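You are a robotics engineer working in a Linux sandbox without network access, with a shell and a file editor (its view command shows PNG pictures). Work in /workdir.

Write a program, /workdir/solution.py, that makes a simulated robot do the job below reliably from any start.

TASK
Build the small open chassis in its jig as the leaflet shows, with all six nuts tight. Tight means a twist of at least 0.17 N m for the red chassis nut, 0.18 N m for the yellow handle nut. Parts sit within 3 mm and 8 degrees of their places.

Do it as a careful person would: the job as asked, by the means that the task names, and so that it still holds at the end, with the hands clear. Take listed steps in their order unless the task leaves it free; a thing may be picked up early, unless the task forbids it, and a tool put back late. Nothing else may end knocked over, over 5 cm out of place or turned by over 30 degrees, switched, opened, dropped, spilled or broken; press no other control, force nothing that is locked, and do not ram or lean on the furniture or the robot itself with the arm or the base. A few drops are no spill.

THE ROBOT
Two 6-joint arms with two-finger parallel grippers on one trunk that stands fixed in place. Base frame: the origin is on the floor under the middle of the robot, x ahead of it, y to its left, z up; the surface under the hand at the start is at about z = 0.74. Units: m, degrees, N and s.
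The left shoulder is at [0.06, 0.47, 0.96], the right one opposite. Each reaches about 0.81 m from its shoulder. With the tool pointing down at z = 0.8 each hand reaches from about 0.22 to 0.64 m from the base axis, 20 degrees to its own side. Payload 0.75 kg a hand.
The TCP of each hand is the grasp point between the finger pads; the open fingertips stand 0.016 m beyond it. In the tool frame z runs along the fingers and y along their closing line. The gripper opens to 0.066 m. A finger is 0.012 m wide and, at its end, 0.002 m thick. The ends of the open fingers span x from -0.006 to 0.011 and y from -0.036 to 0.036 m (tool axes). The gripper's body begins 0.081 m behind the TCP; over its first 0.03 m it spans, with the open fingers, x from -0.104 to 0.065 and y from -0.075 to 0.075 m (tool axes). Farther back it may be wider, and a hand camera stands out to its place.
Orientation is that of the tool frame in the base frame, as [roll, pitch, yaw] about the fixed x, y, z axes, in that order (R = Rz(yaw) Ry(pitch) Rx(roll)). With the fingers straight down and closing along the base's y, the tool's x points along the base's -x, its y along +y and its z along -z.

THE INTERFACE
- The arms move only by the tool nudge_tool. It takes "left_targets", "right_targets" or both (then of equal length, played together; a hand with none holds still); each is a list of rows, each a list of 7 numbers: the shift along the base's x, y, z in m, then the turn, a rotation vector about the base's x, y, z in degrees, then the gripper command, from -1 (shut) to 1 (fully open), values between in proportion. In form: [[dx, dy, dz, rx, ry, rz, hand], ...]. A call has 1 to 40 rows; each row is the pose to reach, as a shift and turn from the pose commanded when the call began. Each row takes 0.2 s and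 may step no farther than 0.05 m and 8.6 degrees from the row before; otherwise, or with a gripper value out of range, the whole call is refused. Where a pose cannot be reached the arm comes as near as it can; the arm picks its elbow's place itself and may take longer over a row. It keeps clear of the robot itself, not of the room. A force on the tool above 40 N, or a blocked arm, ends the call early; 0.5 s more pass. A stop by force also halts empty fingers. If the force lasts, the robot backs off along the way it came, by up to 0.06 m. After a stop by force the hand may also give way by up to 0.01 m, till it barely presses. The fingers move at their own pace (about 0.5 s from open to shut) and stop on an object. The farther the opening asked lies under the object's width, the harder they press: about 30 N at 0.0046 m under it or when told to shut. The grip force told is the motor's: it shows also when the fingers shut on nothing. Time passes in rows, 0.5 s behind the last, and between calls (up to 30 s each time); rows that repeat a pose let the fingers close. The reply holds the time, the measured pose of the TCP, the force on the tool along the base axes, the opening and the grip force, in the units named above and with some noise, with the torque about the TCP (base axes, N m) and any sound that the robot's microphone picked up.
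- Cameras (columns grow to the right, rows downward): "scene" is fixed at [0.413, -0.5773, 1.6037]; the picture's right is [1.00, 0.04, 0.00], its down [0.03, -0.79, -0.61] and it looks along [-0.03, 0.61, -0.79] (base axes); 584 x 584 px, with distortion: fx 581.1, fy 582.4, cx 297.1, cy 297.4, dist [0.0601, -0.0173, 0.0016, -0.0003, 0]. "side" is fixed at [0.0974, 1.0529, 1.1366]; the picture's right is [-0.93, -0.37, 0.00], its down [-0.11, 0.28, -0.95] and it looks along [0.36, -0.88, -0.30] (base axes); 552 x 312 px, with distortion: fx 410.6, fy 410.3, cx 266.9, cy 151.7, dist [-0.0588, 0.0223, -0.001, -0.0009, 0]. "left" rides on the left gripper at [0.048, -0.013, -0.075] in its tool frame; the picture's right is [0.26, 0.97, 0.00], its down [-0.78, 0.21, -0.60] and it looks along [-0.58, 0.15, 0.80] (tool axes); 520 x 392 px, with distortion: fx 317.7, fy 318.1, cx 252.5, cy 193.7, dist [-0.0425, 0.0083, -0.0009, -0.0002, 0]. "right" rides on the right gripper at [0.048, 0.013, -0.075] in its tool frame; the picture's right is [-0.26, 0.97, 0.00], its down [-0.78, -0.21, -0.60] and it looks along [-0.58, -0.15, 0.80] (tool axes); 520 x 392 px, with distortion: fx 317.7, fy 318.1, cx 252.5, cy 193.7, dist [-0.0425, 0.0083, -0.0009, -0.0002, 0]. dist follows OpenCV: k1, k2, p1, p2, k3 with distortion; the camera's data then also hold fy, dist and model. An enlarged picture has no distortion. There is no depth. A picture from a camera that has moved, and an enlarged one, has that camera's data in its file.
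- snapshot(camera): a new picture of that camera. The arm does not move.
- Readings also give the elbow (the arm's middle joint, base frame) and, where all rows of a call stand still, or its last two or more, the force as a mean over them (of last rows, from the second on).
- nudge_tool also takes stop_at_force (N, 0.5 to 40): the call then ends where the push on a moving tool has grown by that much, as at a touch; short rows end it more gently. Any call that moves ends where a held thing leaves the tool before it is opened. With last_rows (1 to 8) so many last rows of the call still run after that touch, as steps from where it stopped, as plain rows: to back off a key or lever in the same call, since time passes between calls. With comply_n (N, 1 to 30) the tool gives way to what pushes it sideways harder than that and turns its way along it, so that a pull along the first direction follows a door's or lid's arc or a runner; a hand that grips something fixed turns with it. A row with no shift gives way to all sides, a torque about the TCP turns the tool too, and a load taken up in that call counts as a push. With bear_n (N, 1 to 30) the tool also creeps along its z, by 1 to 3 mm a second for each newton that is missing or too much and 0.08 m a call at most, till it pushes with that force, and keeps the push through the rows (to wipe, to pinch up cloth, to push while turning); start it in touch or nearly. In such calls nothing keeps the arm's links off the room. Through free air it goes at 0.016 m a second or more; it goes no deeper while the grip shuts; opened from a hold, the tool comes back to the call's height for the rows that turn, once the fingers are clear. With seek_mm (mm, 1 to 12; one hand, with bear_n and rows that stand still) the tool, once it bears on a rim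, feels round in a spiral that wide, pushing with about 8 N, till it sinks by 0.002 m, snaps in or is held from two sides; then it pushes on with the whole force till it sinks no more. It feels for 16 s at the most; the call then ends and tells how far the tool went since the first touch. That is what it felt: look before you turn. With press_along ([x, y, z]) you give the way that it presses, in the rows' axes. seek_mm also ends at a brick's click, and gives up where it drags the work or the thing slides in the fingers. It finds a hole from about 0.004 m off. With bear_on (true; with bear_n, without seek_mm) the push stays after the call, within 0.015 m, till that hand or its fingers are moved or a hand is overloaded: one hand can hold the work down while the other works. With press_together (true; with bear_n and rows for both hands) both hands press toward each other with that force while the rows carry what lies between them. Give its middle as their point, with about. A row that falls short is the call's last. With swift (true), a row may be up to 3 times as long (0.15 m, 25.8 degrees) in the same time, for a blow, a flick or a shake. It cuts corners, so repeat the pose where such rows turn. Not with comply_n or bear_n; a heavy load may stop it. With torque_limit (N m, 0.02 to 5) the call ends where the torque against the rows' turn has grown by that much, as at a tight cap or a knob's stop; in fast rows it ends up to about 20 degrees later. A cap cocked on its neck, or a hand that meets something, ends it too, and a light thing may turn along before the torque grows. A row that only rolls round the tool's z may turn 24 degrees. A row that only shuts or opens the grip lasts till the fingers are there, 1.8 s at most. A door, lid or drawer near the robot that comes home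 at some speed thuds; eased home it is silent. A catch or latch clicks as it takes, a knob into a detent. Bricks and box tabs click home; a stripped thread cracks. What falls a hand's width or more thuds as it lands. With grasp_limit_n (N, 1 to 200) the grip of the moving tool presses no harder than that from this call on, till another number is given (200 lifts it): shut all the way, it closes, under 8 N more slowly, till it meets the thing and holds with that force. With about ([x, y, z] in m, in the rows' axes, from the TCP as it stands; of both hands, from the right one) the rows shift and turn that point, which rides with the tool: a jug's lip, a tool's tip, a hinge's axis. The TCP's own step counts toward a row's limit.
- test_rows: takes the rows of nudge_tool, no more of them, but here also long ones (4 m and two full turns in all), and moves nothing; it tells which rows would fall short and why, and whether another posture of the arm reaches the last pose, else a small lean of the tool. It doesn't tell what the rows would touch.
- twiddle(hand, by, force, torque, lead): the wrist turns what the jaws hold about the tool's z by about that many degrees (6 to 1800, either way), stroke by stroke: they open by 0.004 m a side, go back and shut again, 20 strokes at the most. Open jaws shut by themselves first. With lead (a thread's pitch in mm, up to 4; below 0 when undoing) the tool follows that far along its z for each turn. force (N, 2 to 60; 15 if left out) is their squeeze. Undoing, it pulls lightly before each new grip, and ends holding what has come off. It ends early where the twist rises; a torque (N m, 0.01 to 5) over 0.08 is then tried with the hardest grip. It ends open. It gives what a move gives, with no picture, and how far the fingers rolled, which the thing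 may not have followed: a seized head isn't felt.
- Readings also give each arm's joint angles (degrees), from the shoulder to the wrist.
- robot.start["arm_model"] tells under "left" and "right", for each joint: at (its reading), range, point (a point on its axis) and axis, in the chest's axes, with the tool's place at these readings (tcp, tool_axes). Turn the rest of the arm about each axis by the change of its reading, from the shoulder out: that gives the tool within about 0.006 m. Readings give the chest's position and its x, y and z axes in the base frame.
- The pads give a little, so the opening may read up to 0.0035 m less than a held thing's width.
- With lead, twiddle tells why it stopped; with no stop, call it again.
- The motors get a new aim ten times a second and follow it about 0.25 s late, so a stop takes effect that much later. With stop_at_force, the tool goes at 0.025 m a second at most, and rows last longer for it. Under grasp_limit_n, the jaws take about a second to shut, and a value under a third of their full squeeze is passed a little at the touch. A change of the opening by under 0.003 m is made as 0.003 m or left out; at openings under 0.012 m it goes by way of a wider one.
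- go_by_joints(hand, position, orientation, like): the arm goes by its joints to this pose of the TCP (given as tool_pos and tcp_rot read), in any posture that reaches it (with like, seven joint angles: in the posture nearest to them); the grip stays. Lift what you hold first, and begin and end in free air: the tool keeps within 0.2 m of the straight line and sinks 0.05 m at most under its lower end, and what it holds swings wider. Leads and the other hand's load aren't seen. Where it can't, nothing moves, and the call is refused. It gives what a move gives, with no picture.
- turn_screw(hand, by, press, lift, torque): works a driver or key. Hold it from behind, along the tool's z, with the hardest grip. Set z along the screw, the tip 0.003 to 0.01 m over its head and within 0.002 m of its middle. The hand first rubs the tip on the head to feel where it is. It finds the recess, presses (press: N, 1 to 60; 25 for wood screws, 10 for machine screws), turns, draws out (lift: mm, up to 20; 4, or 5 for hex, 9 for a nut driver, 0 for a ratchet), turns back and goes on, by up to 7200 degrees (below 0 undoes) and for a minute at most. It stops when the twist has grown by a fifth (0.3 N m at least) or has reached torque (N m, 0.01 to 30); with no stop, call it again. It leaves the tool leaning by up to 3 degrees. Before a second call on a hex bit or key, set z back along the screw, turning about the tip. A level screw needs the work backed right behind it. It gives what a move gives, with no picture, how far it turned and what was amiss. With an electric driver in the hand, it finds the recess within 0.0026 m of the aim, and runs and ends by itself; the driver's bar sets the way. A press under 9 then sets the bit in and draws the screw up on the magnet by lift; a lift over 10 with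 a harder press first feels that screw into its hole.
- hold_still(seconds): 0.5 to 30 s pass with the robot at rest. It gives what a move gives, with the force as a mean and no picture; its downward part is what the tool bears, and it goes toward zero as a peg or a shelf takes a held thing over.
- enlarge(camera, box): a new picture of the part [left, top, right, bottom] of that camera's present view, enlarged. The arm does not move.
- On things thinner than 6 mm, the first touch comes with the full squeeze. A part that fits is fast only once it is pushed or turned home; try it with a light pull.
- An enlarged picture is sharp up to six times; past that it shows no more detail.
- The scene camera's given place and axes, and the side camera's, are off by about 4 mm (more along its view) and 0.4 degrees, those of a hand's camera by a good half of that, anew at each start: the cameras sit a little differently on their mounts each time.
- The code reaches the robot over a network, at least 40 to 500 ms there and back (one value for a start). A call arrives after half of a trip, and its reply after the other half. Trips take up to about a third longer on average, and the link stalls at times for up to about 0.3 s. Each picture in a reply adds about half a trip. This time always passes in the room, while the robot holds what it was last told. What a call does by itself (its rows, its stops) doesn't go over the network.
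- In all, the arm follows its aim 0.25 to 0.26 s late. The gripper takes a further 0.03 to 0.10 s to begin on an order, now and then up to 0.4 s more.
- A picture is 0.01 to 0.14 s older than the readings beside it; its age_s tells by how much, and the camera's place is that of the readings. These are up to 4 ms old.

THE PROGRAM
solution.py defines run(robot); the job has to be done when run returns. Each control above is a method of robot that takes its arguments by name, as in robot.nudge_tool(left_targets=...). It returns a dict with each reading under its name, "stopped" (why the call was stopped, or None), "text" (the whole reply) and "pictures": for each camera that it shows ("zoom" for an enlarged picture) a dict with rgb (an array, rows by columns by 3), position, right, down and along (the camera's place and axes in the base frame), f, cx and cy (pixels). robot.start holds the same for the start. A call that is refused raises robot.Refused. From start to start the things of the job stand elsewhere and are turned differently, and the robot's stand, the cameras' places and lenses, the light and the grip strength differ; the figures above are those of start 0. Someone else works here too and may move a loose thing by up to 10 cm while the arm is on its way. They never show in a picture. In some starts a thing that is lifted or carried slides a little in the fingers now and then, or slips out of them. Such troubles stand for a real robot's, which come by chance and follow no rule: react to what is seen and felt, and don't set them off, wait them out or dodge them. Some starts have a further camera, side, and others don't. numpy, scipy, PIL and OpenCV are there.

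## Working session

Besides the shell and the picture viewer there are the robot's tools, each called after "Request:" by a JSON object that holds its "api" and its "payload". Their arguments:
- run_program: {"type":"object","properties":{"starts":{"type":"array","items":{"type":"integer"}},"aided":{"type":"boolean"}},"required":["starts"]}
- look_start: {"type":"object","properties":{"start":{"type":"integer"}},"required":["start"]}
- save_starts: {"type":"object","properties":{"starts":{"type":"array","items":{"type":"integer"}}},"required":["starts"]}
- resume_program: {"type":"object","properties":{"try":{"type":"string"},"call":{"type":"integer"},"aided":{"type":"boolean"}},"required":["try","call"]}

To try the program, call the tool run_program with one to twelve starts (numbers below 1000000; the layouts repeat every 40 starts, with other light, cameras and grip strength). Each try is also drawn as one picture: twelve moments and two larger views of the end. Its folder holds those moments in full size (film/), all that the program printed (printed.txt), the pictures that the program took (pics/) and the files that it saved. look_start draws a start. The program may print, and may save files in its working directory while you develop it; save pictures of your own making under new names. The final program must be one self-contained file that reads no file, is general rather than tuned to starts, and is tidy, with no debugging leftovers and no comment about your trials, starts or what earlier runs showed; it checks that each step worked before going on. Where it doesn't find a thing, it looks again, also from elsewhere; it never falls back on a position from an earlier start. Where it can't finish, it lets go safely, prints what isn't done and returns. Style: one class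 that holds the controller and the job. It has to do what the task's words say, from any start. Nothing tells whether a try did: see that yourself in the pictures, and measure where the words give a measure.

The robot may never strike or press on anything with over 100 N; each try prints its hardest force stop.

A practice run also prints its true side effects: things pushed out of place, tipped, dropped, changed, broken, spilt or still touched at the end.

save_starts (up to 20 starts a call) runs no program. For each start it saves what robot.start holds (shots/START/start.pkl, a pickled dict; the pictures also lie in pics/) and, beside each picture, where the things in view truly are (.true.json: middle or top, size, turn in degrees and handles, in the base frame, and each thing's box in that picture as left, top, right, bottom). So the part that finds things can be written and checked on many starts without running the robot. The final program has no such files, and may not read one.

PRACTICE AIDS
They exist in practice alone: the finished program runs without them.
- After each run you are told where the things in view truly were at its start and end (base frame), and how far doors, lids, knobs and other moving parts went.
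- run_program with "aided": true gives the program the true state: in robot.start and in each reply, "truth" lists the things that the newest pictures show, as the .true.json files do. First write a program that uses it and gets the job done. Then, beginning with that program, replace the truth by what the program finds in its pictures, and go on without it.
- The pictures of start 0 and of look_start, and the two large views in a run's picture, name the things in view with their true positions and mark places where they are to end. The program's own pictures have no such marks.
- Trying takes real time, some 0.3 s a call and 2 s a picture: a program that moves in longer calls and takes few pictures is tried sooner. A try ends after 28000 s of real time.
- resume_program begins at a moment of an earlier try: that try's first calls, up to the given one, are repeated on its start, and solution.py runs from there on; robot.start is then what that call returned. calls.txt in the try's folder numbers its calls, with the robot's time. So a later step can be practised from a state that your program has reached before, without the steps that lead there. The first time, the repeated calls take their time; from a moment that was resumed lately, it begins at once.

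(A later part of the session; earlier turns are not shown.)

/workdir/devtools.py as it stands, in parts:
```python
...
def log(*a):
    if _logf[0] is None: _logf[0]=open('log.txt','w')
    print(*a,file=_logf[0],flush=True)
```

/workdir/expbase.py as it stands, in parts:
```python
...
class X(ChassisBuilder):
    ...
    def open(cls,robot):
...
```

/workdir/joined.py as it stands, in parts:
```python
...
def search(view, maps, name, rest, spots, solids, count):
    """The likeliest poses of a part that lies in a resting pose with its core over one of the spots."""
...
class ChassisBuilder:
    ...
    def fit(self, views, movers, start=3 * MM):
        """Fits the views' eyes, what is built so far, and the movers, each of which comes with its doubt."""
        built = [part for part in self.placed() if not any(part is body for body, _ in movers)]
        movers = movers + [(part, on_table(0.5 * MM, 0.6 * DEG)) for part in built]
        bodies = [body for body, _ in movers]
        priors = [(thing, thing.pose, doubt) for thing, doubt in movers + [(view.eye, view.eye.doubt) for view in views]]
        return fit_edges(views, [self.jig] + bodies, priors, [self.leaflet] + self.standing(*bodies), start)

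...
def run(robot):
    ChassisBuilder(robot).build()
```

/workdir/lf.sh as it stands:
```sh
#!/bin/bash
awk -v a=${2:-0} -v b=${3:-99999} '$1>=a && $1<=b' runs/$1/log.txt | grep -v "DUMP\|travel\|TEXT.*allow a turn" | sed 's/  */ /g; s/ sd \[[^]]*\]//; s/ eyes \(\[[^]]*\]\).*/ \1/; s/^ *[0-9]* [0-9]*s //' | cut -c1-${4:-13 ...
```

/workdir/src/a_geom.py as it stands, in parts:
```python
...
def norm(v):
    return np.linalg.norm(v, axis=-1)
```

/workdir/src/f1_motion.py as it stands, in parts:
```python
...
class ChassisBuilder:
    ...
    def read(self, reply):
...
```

```bash
cd /workdir && python3 - <<'E'
import cv2,numpy as np
ims=[cv2.imread(f) for f in ('runs/036_start179/fit064.jpg','runs/036_start167/fit137.jpg')]
w=max(i.shape[1] for i in ims); ims=[np.pad(i,((0,0),(0,w-i.shape[1]),(0,0))) for i in ims]
cv2.imwrite('/tmp/v.png',cv2.resize(np.vstack(ims),None,fx=.75,fy=.75,interpolation=cv2.INTER_AREA))
E
./lf.sh 036_start177 55 135 | grep -v "settle\|^fit"; echo; ./lf.sh 036_start177 570 586; echo;  ./lf.sh 036_start170 185 226
```

```text
PLAN foot left cost 2.2 w 6.0 tip [0.0 0.0 27.5] lean 30 from [-129.1 -123.8 0.0 0.0 0.0 55.6] to [60.1 -89.9 8.3 0.0 0.0 0.0] 0.1
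picked gap 4.2 sq 32.1 tips in part [1.4 2.3 25.3]
measured foot [-0.0 2.0 15.9 0.4 0.0 -0.1] F [1.3 -1.0 4.0] gap 4.2
measured foot [0.6 -0.6 7.2 -0.3 -0.0 -0.1] F [-9.2 9.7 -0.4] gap 4.0
measured foot [0.4 -0.1 1.3 -2.9 -3.8 -1.0] F [-0.3 0.7 3.5] gap 4.0
measured foot [0.7 -0.5 1.6 0.6 0.4 -0.2] F [-17.7 15.3 4.0] gap 4.0
wriggled
measured foot [0.7 -0.7 2.1 0.4 1.8 -0.2] F [-16.0 12.7 6.4] gap 4.0
wriggled
measured foot [1.2 -1.0 2.2 2.5 1.9 2.5] F [14.9 -11.8 2.2] gap 4.0
wriggled
measured foot [-1.2 1.3 3.3 6.4 10.6 -5.3] F [-2.9 2.1 7.3] gap 4.0
wriggled
measured foot [-0.4 0.7 2.5 2.2 7.3 -4.3] F [-2.0 3.3 6.9] gap 4.0
wriggled
measured foot [-1.8 0.8 3.3 3.8 10.7 -5.8] F [-0.4 1.3 5.3] gap 4.3
SETBACK RuntimeError('the foot does not go down onto its seat') < next_step:2352 next_step:2189 deliver:2315 deliver:1914 insert:1
measured foot [-0.9 -0.7 11.2 0.5 0.1 -0.2] F [-5.7 11.1 7.0] gap 4.3
DELIVERED foot [-189.0 -323.1 0.0 0.0 0.0 22.7] False
PLAN foot left cost 2.4 w 6.0 tip [0.0 0.0 27.5] lean 30 from [-126.8 -7.9 0.0 0.0 0.0 39.4] to [60.1 -89.9 8.3 0.0 0.0 0.0] 0.1s

INSPECT cross 2 0.68 0.69 0.71 0.68
PLAN red right cost 0.1 w 24.0 tip [0.0 0.0 6.0] lean 0 from [-152.1 -429.5 0.0 0.0 -0.0 -0.3] to [-169.6 -260.2 0.0 0.0 0.0 0.0] 
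fit71 red m=0.55 n=94 d [0.8 0.2 -0.0 0.0 0.0 2.8] [0.55]
settle 1 q3 115 [2.2 1.2 4.7 0.5 -0.6 0.0]
SETBACK RuntimeError('the fingers did not close on the red nut') < next_step:2352 next_step:2199 pick:2313 pick:1865 seize:1873

settle 48 q3 48 [2.0 -6.9 14.4 -1.8 -0.9 -0.0]
SETBACK RuntimeError('the fingers did not close on the foot') < next_step:2352 next_step:2199 pick:2313 pick:1865 seize:1873
SURVEY [261.9 -157.0 747.0] missing {} 79s
upright[-199.6 291.3 0.0 0.0] upright[-76.3 470.6 0.0 0.0] red[203.5 -261.6 0.0 0.0] long[-43.7 185.9 -0.0 0.0] cross[36.4 351.0 0
PLAN foot left cost 8.2 w 24.0 tip [0.0 -2.9 7.0] lean 115 from [86.2 -52.3 40.2 88.6 5.5 -4.2] to [86.2 -52.3 40.2 88.6 5.5 -4.2]
SETBACK RuntimeError('the foot is not where it was') < next_step:2352 next_step:2199 pick:2313 pick:1853 confirm:1771
```

View /tmp/v.png

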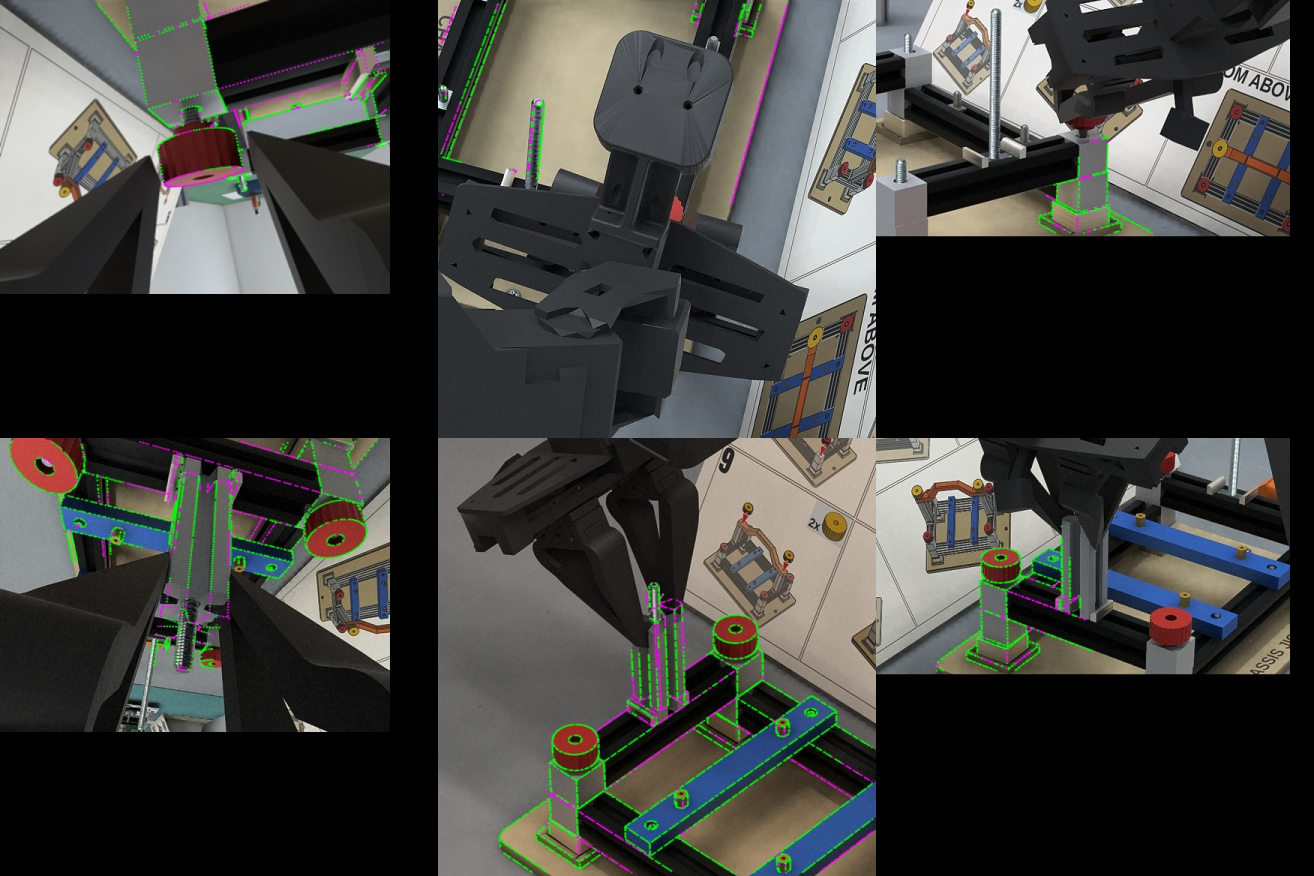

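```bash
cd /workdir && python3 - <<'E'
import cv2
im=cv2.imread('runs/036_start179/fit064.jpg')[...,::-1]; print(im[238,245],im[236,295],im[200,260])
E
./lf.sh 036_start170 135 204; awk '$1>=205 && $1<=260' runs/036_start170/log.txt | grep -o "foot\*\?\[[^]]*\]\|SURVEY.*\|PLAN.*" | cut -c1-140; echo; awk '$1>=585 && $1<=600' runs/036_start177/log.txt | grep -o "red\*\?\[[^]]*\]\|SURVEY.*"; sed -n 150,240p src/f1_motion.py
```

```text
[162 106 107] [199  82 150] [79 23 22]
fit11 foot m=0.70 n=225 d [-0.1 0.4 0.3 0.1 -0.0 -0.1] [0.7, 0.66, 0.72]
measured foot [-0.3 0.3 1.4 -1.4 -0.2 -0.3] F [-1.8 4.2 3.2] gap 23.2
fit12 foot m=0.74 n=184 d [-0.3 0.0 -0.4 0.1 0.0 0.3] [0.72, 0.66, 0.73]
measured foot [-0.2 0.1 0.2 0.3 -0.2 0.3] F [-9.1 15.1 5.5] gap 23.2
fit13 foot m=0.74 n=230 d [-0.1 0.1 -0.1 -0.4 -0.1 0.1] [0.72, 0.67, 0.74]
measured foot [-0.1 0.1 -0.1 -0.4 -0.1 0.1] F [5.2 -8.0 -6.1] gap 30.0
DELIVERED foot [-60.3 -89.7 8.2 -0.0 0.0 0.1] True
PLAN foot left cost 2.4 w 24.0 tip [0.0 0.0 9.6] lean 25 from [-177.9 -260.7 -0.0 -0.0 0.0 8.0] to [60.3 89.8 8.3 0.0 0.0 0.0] 0.0
fit14 foot m=0.67 n=173 d [0.2 -0.2 -0.0 -0.0 0.0 0.4] [0.71]
TEXT ["left hand out of reach, approached as far as the arm can: row 5 (row 5: the arm would meet the robot's body; short by 0.004
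settle 48 q3 48 [2.0 -6.9 14.4 -1.8 -0.9 -0.0]
SURVEY [261.9 -157.0 747.0] missing {} 79s
foot[-119.3 -257.8 0.0 0.0]
foot*[-60.3 -89.7 8.2 0.0]
foot[-177.6 -261.9 -0.0 0.0]
foot[86.2 -52.3 40.2 88.8]
PLAN foot left cost 8.2 w 24.0 tip [0.0 -2.9 7.0] lean 115 from [86.2 -52.3 40.2 88.6 5.5 -4.2] to [86.2 -52.3 40.2 88.6 5.5 -4.2] relay 0.0
SURVEY [526.1 44.4 780.4] missing {} 105s
foot[-119.3 -257.8 0.0 0.0]
foot*[-60.3 -89.7 8.2 0.0]
foot[-177.6 -261.9 -0.0 0.0]
foot*[59.3 -89.2 7.9 1.8]
PLAN foot left cost 2.3 w 6.0 tip [0.0 0.0 27.5] lean 30 from [-177.6 -261.9 -0.0 -0.0 0.0 10.0] to [60.3 89.8 8.3 0.0 0.0 0.0]  0.0s

SURVEY [369.5 -288.6 749.0] missing {} 7s
red[114.8 -299.5 0.0 0.0]
red[122.0 -441.3 0.0 0.0]
red[-75.7 -332.3 0.0 0.0]
red[-207.2 -508.4 -0.7 0.2]
            self.take_aim(arm)
        still = np.abs(np.array(path) - arm.q).max(0) <= slack * SLACK
        aims, before = [], arm.aim
        for aim in self.aims_for(arm, path, still):
            size = difference(forward(aim), forward(before))
            rows = max(norm(size[:3]) / 0.044, norm(size[3:]) / (7.8 * DEG), leg_lengths([before, aim])[0] / 0.08)
            count = int(rows / (3 if swift else 1)) + 1
            aims += [before + (aim - before) * k / count for k in range(1, count + 1)]
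            before = aim
        self.play(arm, aims, swift=swift)
        arm.extra[np.arange(6), (arm.way > 0) * 1] += learn * np.clip(arm.q - path[-1], -DEG, DEG) * ~still
        arm.extra = np.clip(arm.extra, -0.5 * DEG, 0.5 * DEG)

    def line(self, arm, tools, step, start=None):
        """Joint readings along straight legs through tool poses, in steps that ease off at the end."""
        tools = [arm.tool if start is None else start, *tools]
        lengths = [max(norm(d[:3]), 0.3 * norm(d[3:]), 1e-6) for d in map(difference, tools[1:], tools)]
        ends, path = np.r_[0, np.cumsum(lengths)], []
        for distance in paced(ends[-1], step):
            leg = min(np.searchsorted(ends, distance), len(lengths)) - 1
            path.append(self.joints_to(arm, between(tools[leg], tools[leg + 1], (distance - ends[leg]) / lengths[leg])))
        return path

    def move(self, arm, *tools, step=0.02):
        self.follow(arm, self.line(arm, tools, step))

    def close_in(self, arm, tool, tolerance):
        """Moves to a tool pose nearby, and again while it misses."""
        for _ in range(4):
            if norm((arm.tool - tool)[:3, 3]) > tolerance:
                self.move(arm, tool, step=8 * MM)
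        self.expect(arm, tool, tolerance + 3 * MM)

    def slopes(self, arm, point):
        """How each joint shifts and turns a point that rides with the tool."""
        points, axes, _ = joint_axes(self.bent(arm.errors, arm.q))
        points, axes = apply(arm.base, points), axes @ arm.base[:3, :3].T
        return np.hstack([np.cross(axes, point - points), axes]).T

    def settle(self, arm, frame, goal, lever, tolerance, hover=5 * MM):
        """Steers as few joints as it can till a dip of the shoulder alone would bring a frame of the tool to its goal.
        Every move misses by about half a millimetre, so it tries till one is good, and keeps the elbow from straightening."""
        weights = np.array([1, 1, 1, 0.012 + 0.15 * lever, 0.012 + 0.15 * lever, 0.01 + lever, 0.003])
        elbow = max(self.joints_to(arm, goal @ inverse(frame))[2], 36 * DEG)
        for count in range(24):
            self.expect(arm, raised(goal, hover) @ inverse(frame), 0.03)
            now, worth = arm.tool @ frame, tolerance * (1 + max(count - 10, 0) / 8)
            slopes = np.vstack([self.slopes(arm, now[:3, 3]), np.eye(6)[2]]) * weights[:, None]
            miss, options = np.r_[difference(goal, now), elbow - arm.q[2]] * weights, []
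            for chosen in itertools.product((0, 1), repeat=5):
                change = np.linalg.lstsq(slopes * np.insert(chosen, 1, 1), miss, rcond=None)[0] * np.insert(chosen, 1, 1)
                options.append((norm(slopes @ change - miss) ** 2 + np.dot(chosen, [1, 2, 1, 1, 1]) * worth ** 2, change))
            change = min(options, key=lambda option: option[0])[1]
            change[1] += hover / slopes[2, 1]
            change[1] *= abs(change[1] * slopes[2, 1]) > 0.35 * hover
            if not change.any():
                return
            self.follow(arm, [arm.q + change * min(1, 4 * DEG / np.abs(change).max())] * 2, slack=0, learn=0.1)

    def dip(self, arm, frame, height):
        """Lowers a frame of the tool to a height with the shoulder alone."""
        now = (arm.tool @ frame)[:3, 3]
        change = np.eye(6)[1] * (height - now[2]) / self.slopes(arm, now)[2, 1]
        self.follow(arm, [arm.q + change * share for share in (0.25, 0.5, 0.7, 0.85, 1, 1)])

    def wriggle(self, arm, frame, goal, lever, size):
        """Presses a frame of the tool toward a goal that lies under it, shifting and turning it by a size each way."""
        corners = size * np.array([[1, 1, 1], [-1, 1, -1], [-1, -1, 1], [1, -1, -1], [0, 0, 0]])
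        self.move(arm, *(goal @ pose([x, y, 0], rot_z(turn / (lever + 0.03))) @ inverse(frame) for x, y, turn in corners), step=4 * MM)

    def set_gap(self, arm, gap, rows=2, **options):
        """Moves only the fingers."""
        arm.grip = grip_for(gap)
        self.call("nudge_tool", **{arm.hand + "_targets": [[0, 0, 0, 0, 0, 0, arm.grip]] * rows}, **options)

    def rise(self, arm, height):
        self.follow(arm, sweep(hoist(arm.q, height), 0.015))

    def withdraw(self, arm):
        """Takes the open fingers off what they held."""
        tool = backed(arm.tool, 0.045)
        if leeway(self.joints_to(arm, tool)) > 2 * DEG:
            self.move(arm, tool, step=0.015)
        else:
            self.rise(arm, 0.04)

    @staticmethod
    def expect(arm, tool, tolerance):
        if norm((arm.tool - tool)[:3, 3]) > tolerance:
            raise RuntimeError(f"the {arm.hand} hand is held up on its way")
```

```bash
cd /workdir && python3 - <<'E'
import cv2,numpy as np
ims=[cv2.imread(f'runs/036_start170/fit{k}.jpg')[:392,:520] for k in ('112','113')]
cv2.imwrite('/tmp/v.png',np.hstack(ims))
E
grep -l "robot's body" runs/03*/log.txt | tr '\n' ' '; grep -h "out of reach" runs/03[0-9]*/log.txt | sed 's/.*can: //' | cut -c1-110 | sort | uniq -c | sort -rn | head -12; sed -n 1,83p src/d_vision2.py; sed -n 160,195p src/e_arm.py
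```

```text
runs/036_start170/log.txt       1 row 5 (row 5: the arm would meet the robot's body; short by 0.004 m and 0.0 degrees)"]
# ---------------------------------------------------------------- searching for parts

def search_maps(view, scale):
    """Sharp and blunt maps of the view's edges in eight directions, maps of its paints, and hints where to search."""
    def widened(image, size):
        size = 2 * max(1, int(round(size * scale))) + 1
        return cv2.dilate(image.astype(np.float32), cv2.getStructuringElement(cv2.MORPH_ELLIPSE, (size, size)))
    slopes = cv2.Sobel(view.smooth, -1, 1, 0), cv2.Sobel(view.smooth, -1, 0, 1)
    edges = np.array([edge_strength(view.smooth, slopes, k * np.pi / 8) for k in range(8)])
    paints = np.array([paint_match(paint, view.smooth) for paint in PAINTS], np.float32)
    hints = [widened(paint, 3 * MM) > 0.5 for paint in paints]
    busy = cv2.GaussianBlur(edges.max(0), (0, 0), 8 * MM * scale)
    hints[ANY] = busy > 0.07 + np.percentile(busy, 15)
    return Record(sharp=np.array([cv2.GaussianBlur(e, (0, 0), 0.4 * MM * scale) for e in edges]), paints=paints, hints=hints,
                  blunt=np.array([cv2.GaussianBlur(widened(e, MM), (0, 0), 0.7 * MM * scale) for e in edges]))


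def boundless(view):
    """The same view as if its picture had no border."""
    return Record(eye=view.eye, f=view.f, centre=view.centre + 5000, rgb=np.broadcast_to(0, (10000, 10000)))


def template_scores(view, edges, paints, body, shifts):
    """How well the body's edges and paints fit maps of the view, for each shift of it."""
    scale = view.f * MM / norm(view.eye.pose[:3, 3] - body.pose[:3, 3])
    samples = visible_samples(boundless(view), body, world_solids([body]), scale * len(body.shape.point) / 200)
    height, width = view.rgb.shape[:2]
    local = apply(inverse(view.eye.pose) @ body.pose, samples.local).T.astype(np.float32)
    x, y, z = local[:, None] + (shifts @ view.eye.pose[:3, :3]).T.astype(np.float32)[..., None]
    u, v = (a / z * np.float32(view.f) + np.float32(centre + 0.5) for a, centre in zip((x, y), view.centre))
    inside = (u > 8) & (u < width - 8) & (v > 8) & (v < height - 8)
    index = np.where(inside, v.astype(np.int32) * width + u.astype(np.int32), 8 * width + 8)
    sector = np.round(np.arctan2(samples.normal[:, 1], samples.normal[:, 0]) / np.pi * 8).astype(int) % 8
    inward = np.round(-samples.normal * min(2.5 * scale, 7)).astype(int) @ [1, width]
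    paint = paints.take(index + (samples.paint * height * width + inward))
    fits = edges.take(index + sector * height * width) * (0.1 + 0.9 * paint) * inside
    return fits @ samples.weight / (samples.weight.sum() + 2)


def level_grid(xs, ys):
    x, y = np.meshgrid(xs, ys)
    return np.c_[x.ravel(), y.ravel(), np.zeros(x.size)]


def yaw_step(part):
    """The turn about its core that moves a part's far end by a millimetre."""
    return MM / norm((apply(part.pose, part.shape.cloud) - core_of(part))[:, :2]).max()


def snap(view, maps, part, span, swing):
    """Shifts a part by up to span and turns it till its end has moved by up to swing, to where it fits the view best."""
    steps, centre, options = np.arange(-span, span + MM / 2, MM), pose(core_of(part)), []
    shifts = level_grid(steps, steps)
    for yaw in np.arange(-swing, swing + MM / 2, 1.5 * MM) / MM * yaw_step(part):
        turned = centre @ pose(rotation=rot_z(yaw)) @ inverse(centre) @ part.pose
        scores = template_scores(view, maps.sharp, maps.paints, new_body(part.kind, turned), shifts)
        options.append((scores.max(), pose(shifts[scores.argmax()]) @ turned))
    part.pose = max(options, key=lambda option: option[0])[1]


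def search(view, maps, name, rest, spots, solids, count):
    """The likeliest poses of a part that lies in a resting pose with its core over one of the spots."""
    cores = spots + apply(rest.pose, KINDS[name].core)
    pixels = project(view, cores)[0]
    keep = np.nonzero(in_picture(view, pixels, 4))[0]
    keep = keep[maps.hints[KINDS[name].paint][tuple(pixels[keep, ::-1].astype(int).T)]]
    spots = spots[keep[~hidden(cores[keep], view.eye.pose[:3, 3], solids)]]
    yaws = np.arange(0, 2 * np.pi / rest.turns, 3.5 * yaw_step(new_body(name, rest.pose)))
    scores, tiles = np.zeros((len(spots), len(yaws))), np.floor(spots[:, :2] / 0.11) @ [1, 100]
    for tile in np.unique(tiles):
        middle = spots[tiles == tile].mean(0)
        for k, yaw in enumerate(yaws):
            body = new_body(name, pose(middle, rot_z(yaw)) @ rest.pose)
            scores[tiles == tile, k] = template_scores(view, maps.blunt, maps.paints, body, spots[tiles == tile] - middle)
    found, best = [], scores.max(1)
    while len(found) < count and best.max(initial=0) > 0.33:
        k = best.argmax()
        found.append(new_body(name, pose(spots[k], rot_z(yaws[scores[k].argmax()])) @ rest.pose))
        snap(view, maps, found[-1], 12 * MM, 10.5 * MM)
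        best[norm(spots - spots[k]) < 0.018] = 0
    return found


        for x, yaw, lean in itertools.product(hold.spots, hold.yaws, np.arange(-40, 56, 5) * DEG):
            turn = tool_turn(yaw, lean)
            poses.append(hold.frame @ pose(np.array([x, 0, hold.tip + 5 * MM * abs(np.sin(lean))]) - turn @ FINGERTIP, turn))
            widths.append(hold.width)
            costs.append(hold.cost + (lean / (28 * DEG)) ** 2 * (1 if lean >= 0 else 3) + (x / (45 * MM)) ** 2)
    return Record(name=name, toppled=toppled, poses=np.array(poses), widths=np.array(widths), costs=np.array(costs))


def strain(q):
    """How awkward postures are; infinite for those that cannot be taken."""
    cost = (np.maximum(52 * DEG - q[..., 2], 0) / (13 * DEG)) ** 2 + (np.maximum(6 * DEG - leeway(q), 0) / (4 * DEG)) ** 2
    return np.where(leeway(q) < 0, np.inf, cost + 0.1 * q[..., 5] ** 2)


# ---------------------------------------------------------------- keeping clear

def obstacles(bodies):
    return Record(points=np.vstack([apply(body.pose, body.shape.cloud) for body in bodies]), solids=world_solids(bodies))


def point_distance(points, solids, limit):
    """About how near the points come to the solids, up to a limit."""
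    planes, middles, reaches = solids
    points = points[((points > (middles - reaches[:, None]).min(0) - limit) &
                     (points < (middles + reaches[:, None]).max(0) + limit)).all(1)]
    squares = (points ** 2).sum(1)[:, None] - 2 * points @ middles.T + (middles ** 2).sum(1)
    point, solid = np.nonzero(squares < (reaches + limit) ** 2)
    outside = np.einsum("nkj,nj->nk", planes[solid, :, :3], points[point]) - planes[solid, :, 3]
    return outside.max(1).min(initial=limit)


def clearance(bodies, scene, limit=0.01):
    own = obstacles(bodies)
    return min(point_distance(scene.points, own.solids, limit), point_distance(own.points, scene.solids, limit))
```

View /tmp/v.png

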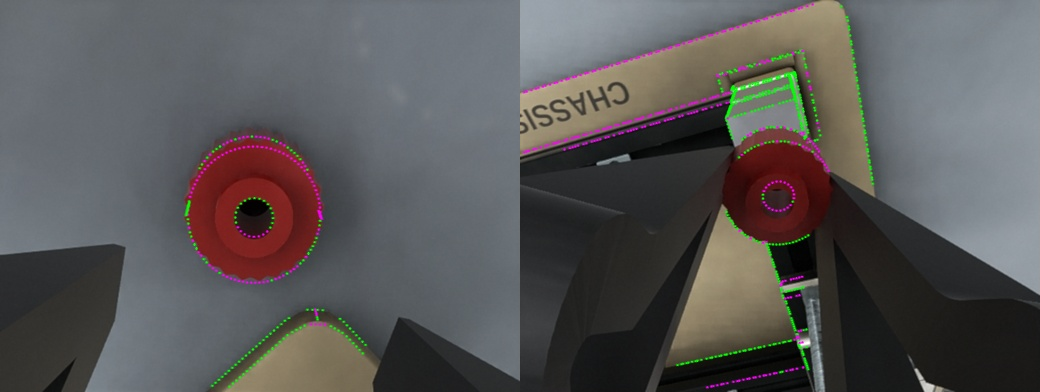

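```bash
cd /workdir && grep -H "PLAN yellow" runs/036_*/log.txt | grep "lean [34]" | cut -c1-110; grep -H "STROKES" runs/036_*/log.txt | tail -3; ./lf.sh 036_start167 1900 2260 150 | grep -v "settle\|^fit" | tail -32
```

```text
runs/036_start160/log.txt:1491  2468s PLAN yellow right cost 1.9 w 30.0 tip [0.0 0.0 8.9] lean 35 from [161.1 
runs/036_start161/log.txt:1506  2852s PLAN yellow right cost 1.8 w 30.0 tip [0.0 0.0 8.9] lean 35 from [153.7 
runs/036_start162/log.txt:1867  3535s PLAN yellow right cost 2.5 w 30.0 tip [0.0 0.0 9.2] lean 40 from [215.5 
runs/036_start167/log.txt:1763  3427s PLAN yellow right cost 2.1 w 30.0 tip [0.0 0.0 8.5] lean 30 from [-82.8 
runs/036_start167/log.txt:2078  4046s PLAN yellow right cost 2.2 w 30.0 tip [0.0 0.0 9.2] lean 40 from [270.3 
runs/036_start172/log.txt:2019  3565s PLAN yellow left cost 1.8 w 30.0 tip [0.0 0.0 8.9] lean 35 from [-142.3 
runs/036_start177/log.txt:2089  3562s PLAN yellow right cost 3.1 w 30.0 tip [0.0 0.0 9.5] lean 45 from [127.3 
runs/036_start179/log.txt:1625  2965s STROKES left lean 0 -240 315
runs/036_start179/log.txt:2209  3923s STROKES right lean 35 -322 45
runs/036_start179/log.txt:2523  4490s STROKES left lean 10 -50 45
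STROKES right lean 0 -162 315
measured yellow [0.5 -0.4 7.4 -0.3 0.7 -1.3] F [-13.6 -11.0 -2.5] gap 35.9
felt C1[-1.3,-0.9,34.5] 35.9/3
measured yellow [1.9 -0.1 7.0 0.2 -0.5 -1.1] F [0.8 1.3 -1.3] gap 35.9
felt 27.3/10(-1-1.0) o-3 27.3/7(-0-1.3) o-1
measured yellow [1.2 -0.2 5.4 0.1 -0.7 -2.4] F [-1.5 -1.2 -5.0] gap 37.4
felt 27.3/10(-0-1.0) o-1 27.3/6(0-1.0) o-3
measured yellow [1.2 -0.1 3.7 -0.4 -0.7 -3.6] F [10.4 8.0 -1.1] gap 37.4
felt 27.3/5(2-0.9) o-7 27.3/7(-1-1.0) o-2
measured yellow [1.3 0.0 2.0 -0.1 -0.6 -4.5] F [5.8 4.6 -3.9] gap 37.4
felt 28.5/19(0-2.0) o-1
measured yellow [1.1 0.1 1.1 0.1 -0.4 -4.5] F [-1.6 -2.2 -4.7] gap 36.7
felt 36.7/5 36.7/3 36.7/4 36.7/0 36.7/2 36.7/4
felt 28.5/38(-1-0.2)
PULLED True
felt o-5
measured yellow [0.6 -0.2 1.2 -0.2 -0.5 -4.8] F [2.3 2.9 -5.6] gap 37.4
SETBACK RuntimeError('the yellow nut has not come tight') < next_step:2352 next_step:2191 tighten:2335 tighten:2130
SURVEY [470.6 -150.4 872.5] missing {} 1s
foot*[61.2 90.2 8.3 0.0] foot*[59.6 -90.8 8.3 0.0] foot*[-59.8 89.4 8.2 0.0] foot*[-61.4 -89.0 8.2 0.0] long*[59.3 -1.3 22.4 0.0] long*[-60.2 0.4 22.3
STROKES right lean 10 -328 135
measured yellow [0.7 -0.0 0.8 0.2 0.3 -5.3] F [-1.1 -0.8 2.3] gap 37.1
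felt C1[-1.3,0.5,34.4] 37.1/5
measured yellow [0.2 -0.2 1.1 -0.4 0.6 -5.7] F [12.4 11.0 -2.5] gap 37.1
felt 37.1/0 37.1/-2 37.1/0 37.1/2 37.1/-2 37.1/2
felt 26.5/34(0-0.1)
PULLED True
felt o-4
measured yellow [-0.1 0.1 1.5 -0.1 0.3 -5.3] F [2.6 1.6 -6.7] gap 36.7
TIGHT yellow [-0.6 -89.9 134.0 0.2 0.3 84.7]
INSPECT yellow 2 0.69 0.71 0.66 0.73 0.69 0.67 0.74 0.73 0.76 0.70 0.70 0.70
END cpu 486
```

```bash
cd /workdir && for r in "177 2089" "162 1867" "167 2078"; do set -- $r; ./lf.sh 036_start$1 $2 $(($2+70)) | grep "^fit" | head -3 | cut -c1-24 | tr '\n' ' '; echo; done; python3 - <<'E'
import cv2,numpy as np,subprocess,re
ims=[]
for r,c in ((177,2089),(162,1867),(167,2078)):
    o=subprocess.run(f'./lf.sh 036_start{r} {c} {c+70}',shell=True,capture_output=True,text=True).stdout
    k=re.findall(r'fit(\d+)',o)[1]
    ims.append(cv2.imread(f'runs/036_start{r}/fit{k}.jpg')[:392,:520])
cv2.imwrite('/tmp/v.png',np.hstack(ims))
E
```

```text
fit173 yellow m=0.63 n=1 fit174 yellow m=0.71 n=1 fit175 yellow m=0.72 n=1 
fit152 yellow m=0.64 n=1 fit153 yellow m=0.73 n=2 fit154 yellow m=0.73 n=2 
fit182 yellow m=0.62 n=1 fit183 yellow m=0.75 n=9 fit184 yellow m=0.76 n=9 
```

View /tmp/v.png

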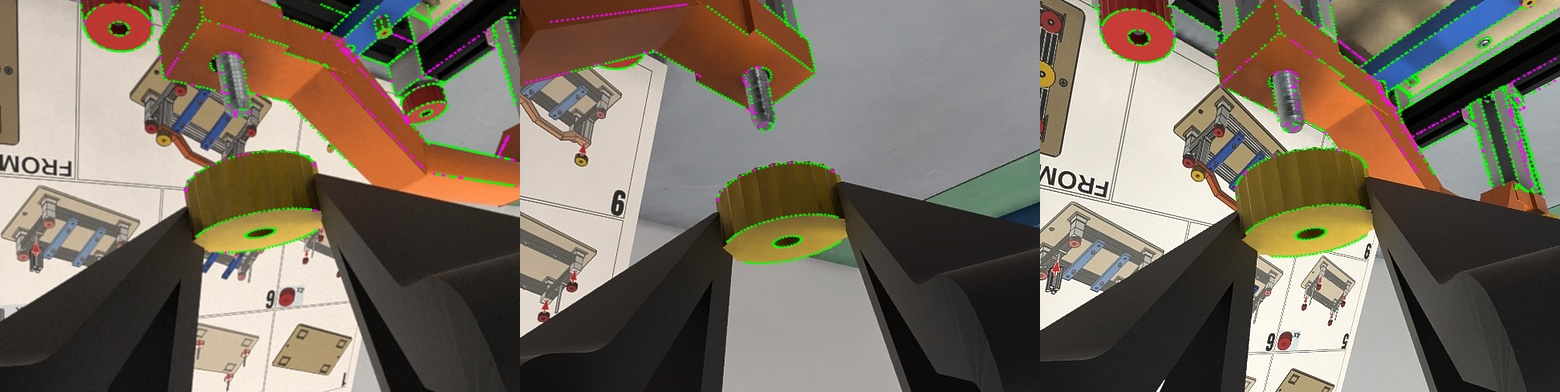

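```bash
cd /workdir && python3 - <<'E'
import cv2,numpy as np,re,glob
ims=[]
for f in sorted(glob.glob('runs/036_*/log.txt')):
    L=open(f).read().split('\n')
    for i,l in enumerate(L):
        if 'DELIVERED yellow' in l and 'True' in l and float(re.search(r'\[\S+ (\S+)',l).group(1))>0:
            k=re.search(r'fit(\d+)',L[i-2]).group(1); im=cv2.imread(f.replace('log.txt',f'fit{k}.jpg'))
            s=im[:312,1168:1720]
            if s.shape[1]>500 and s.max()>30: ims.append(cv2.resize(s[90:220,196:356],None,fx=2,fy=2,interpolation=cv2.INTER_CUBIC))
print(len(ims)); cv2.imwrite('/tmp/v.png',np.hstack(ims[:4]))
E
```

```text
11
```

View /tmp/v.png

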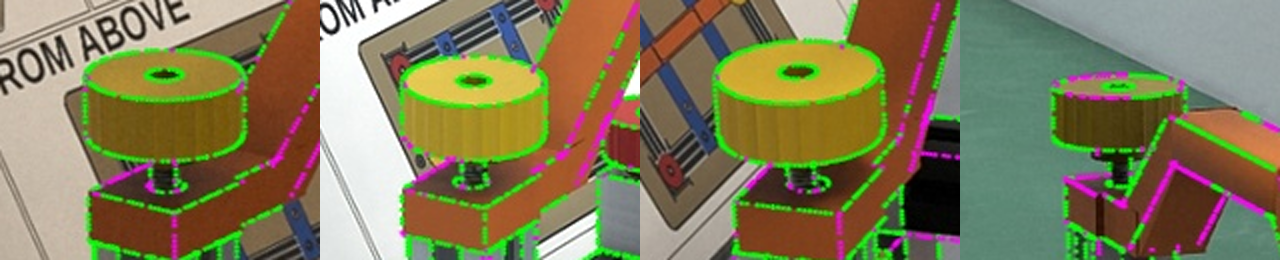

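```bash
cd /workdir && python3 - <<'E'
import cv2,re,glob,collections,numpy as np
im=cv2.imread('runs/036_start179/fit064.jpg')[...,::-1]; print(im[233:246:3,285].tolist(),im[238:247:3,240].tolist())
D=collections.defaultdict(list); S=[]
for f in glob.glob('runs/03[46]_*/log.txt'):
    first=False
    for l in open(f):
        if 'PLAN' in l: first=True
        m=re.search(r'fit\d+ (\w+) m=([\d.]+)',l)
        if m and first: D[m.group(1)].append(float(m.group(2))); first=False
        m=re.search(r'tips in part \[(.*)\]',l)
        if 'PLAN' in l: t=np.abs(np.array(re.search(r'tip \[(.*?)\]',l).group(1).split(),float))
        if m: S.append(np.linalg.norm(np.abs(np.array(m.group(1).split(),float))-t))
for k,v in D.items(): print(k,sorted(v)[:9],np.median(v))
print(np.sort(S)[-12:].round(1),len(S))
E
cat ed.py; sed -n 60,100p src/f1_motion.py | head -5; grep -n "def add_flanks" -A12 src/b_shapes.py; ls shots | wc -l; ls shots/0
```

```text
[[129, 74, 71], [181, 107, 108], [198, 80, 164], [136, 115, 146], [102, 136, 122]] [[160, 99, 107], [164, 108, 109], [173, 108, 112]]
foot [0.5, 0.57, 0.6, 0.6, 0.61, 0.61, 0.62, 0.62, 0.62] 0.69
long [0.01, 0.01, 0.05, 0.2, 0.35, 0.58, 0.63, 0.64, 0.66] 0.7
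cross [0.53, 0.55, 0.57, 0.57, 0.59, 0.59, 0.59, 0.6, 0.6] 0.63
red [0.0, 0.0, 0.0, 0.0, 0.31, 0.47, 0.48, 0.48, 0.49] 0.6
carrier [0.09, 0.53, 0.55, 0.56, 0.56, 0.56, 0.56, 0.56, 0.56] 0.57
upright [0.6, 0.61, 0.61, 0.61, 0.61, 0.62, 0.62, 0.62, 0.62] 0.64
handle [0.52, 0.56, 0.58, 0.58, 0.58, 0.58, 0.58, 0.58, 0.59] 0.58
yellow [0.44, 0.47, 0.49, 0.49, 0.5, 0.5, 0.5, 0.51, 0.51] 0.54
[2.8 3.  3.  3.  3.2 3.2 3.2 3.4 3.4 3.5 3.5 3.9] 449
def P(f): return '/workdir/src/'+f+('' if f.endswith('.py') else '.py')
def sub(f,a,b,cnt=1):
    s=open(P(f)).read(); assert a in s,(f,a); open(P(f),'w').write(s.replace(a,b,cnt))
def cut(f,a,b,new):
    s=open(P(f)).read(); i=s.index(a); j=s.index(b,i) if b else len(s); open(P(f),'w').write(s[:i]+new+s[j:])
            told = inverse(arm.shoulder) @ pose(reply[hand + "_tool_pos"], turn)
            q = np.delete(reply[hand + "_joint angles"], 2) * DEG * arm.signs
            weights = np.r_[[DEG / MM] * 3, [1] * 3]
            arm.q = q + np.linalg.lstsq(np.vstack([jacobian(q) * weights[:, None], np.eye(6)]),
                                        np.r_[difference(told, forward(q)) * weights, np.zeros(6)], rcond=None)[0]
69:def add_flanks(shape, x, radius, low, high, paint=ANY, weight=1.0):
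70-    """The two outlines of an upright cylinder."""
71-    for z in np.linspace(low + 0.5, high - 0.5, int(high - low)):
72-        for side in (-1, 1):
73-            shape.edges.append(np.r_[x, 0, z, EZ, EX, EX, radius, side, paint, weight])
74-    add_solid(shape, ring(x, 0, radius, 8), low, high)
75-
76-
77-def add_stud(shape, x, radius, low, high, chamfer):
78-    add_flanks(shape, x, radius, low, high - chamfer)
79-    add_prism(shape, ring(x, 0, radius - chamfer, 12), high - chamfer, high, rim=(0, 1), uprights=0, solid=False)
80-
81-
20
pics
start.pkl
```

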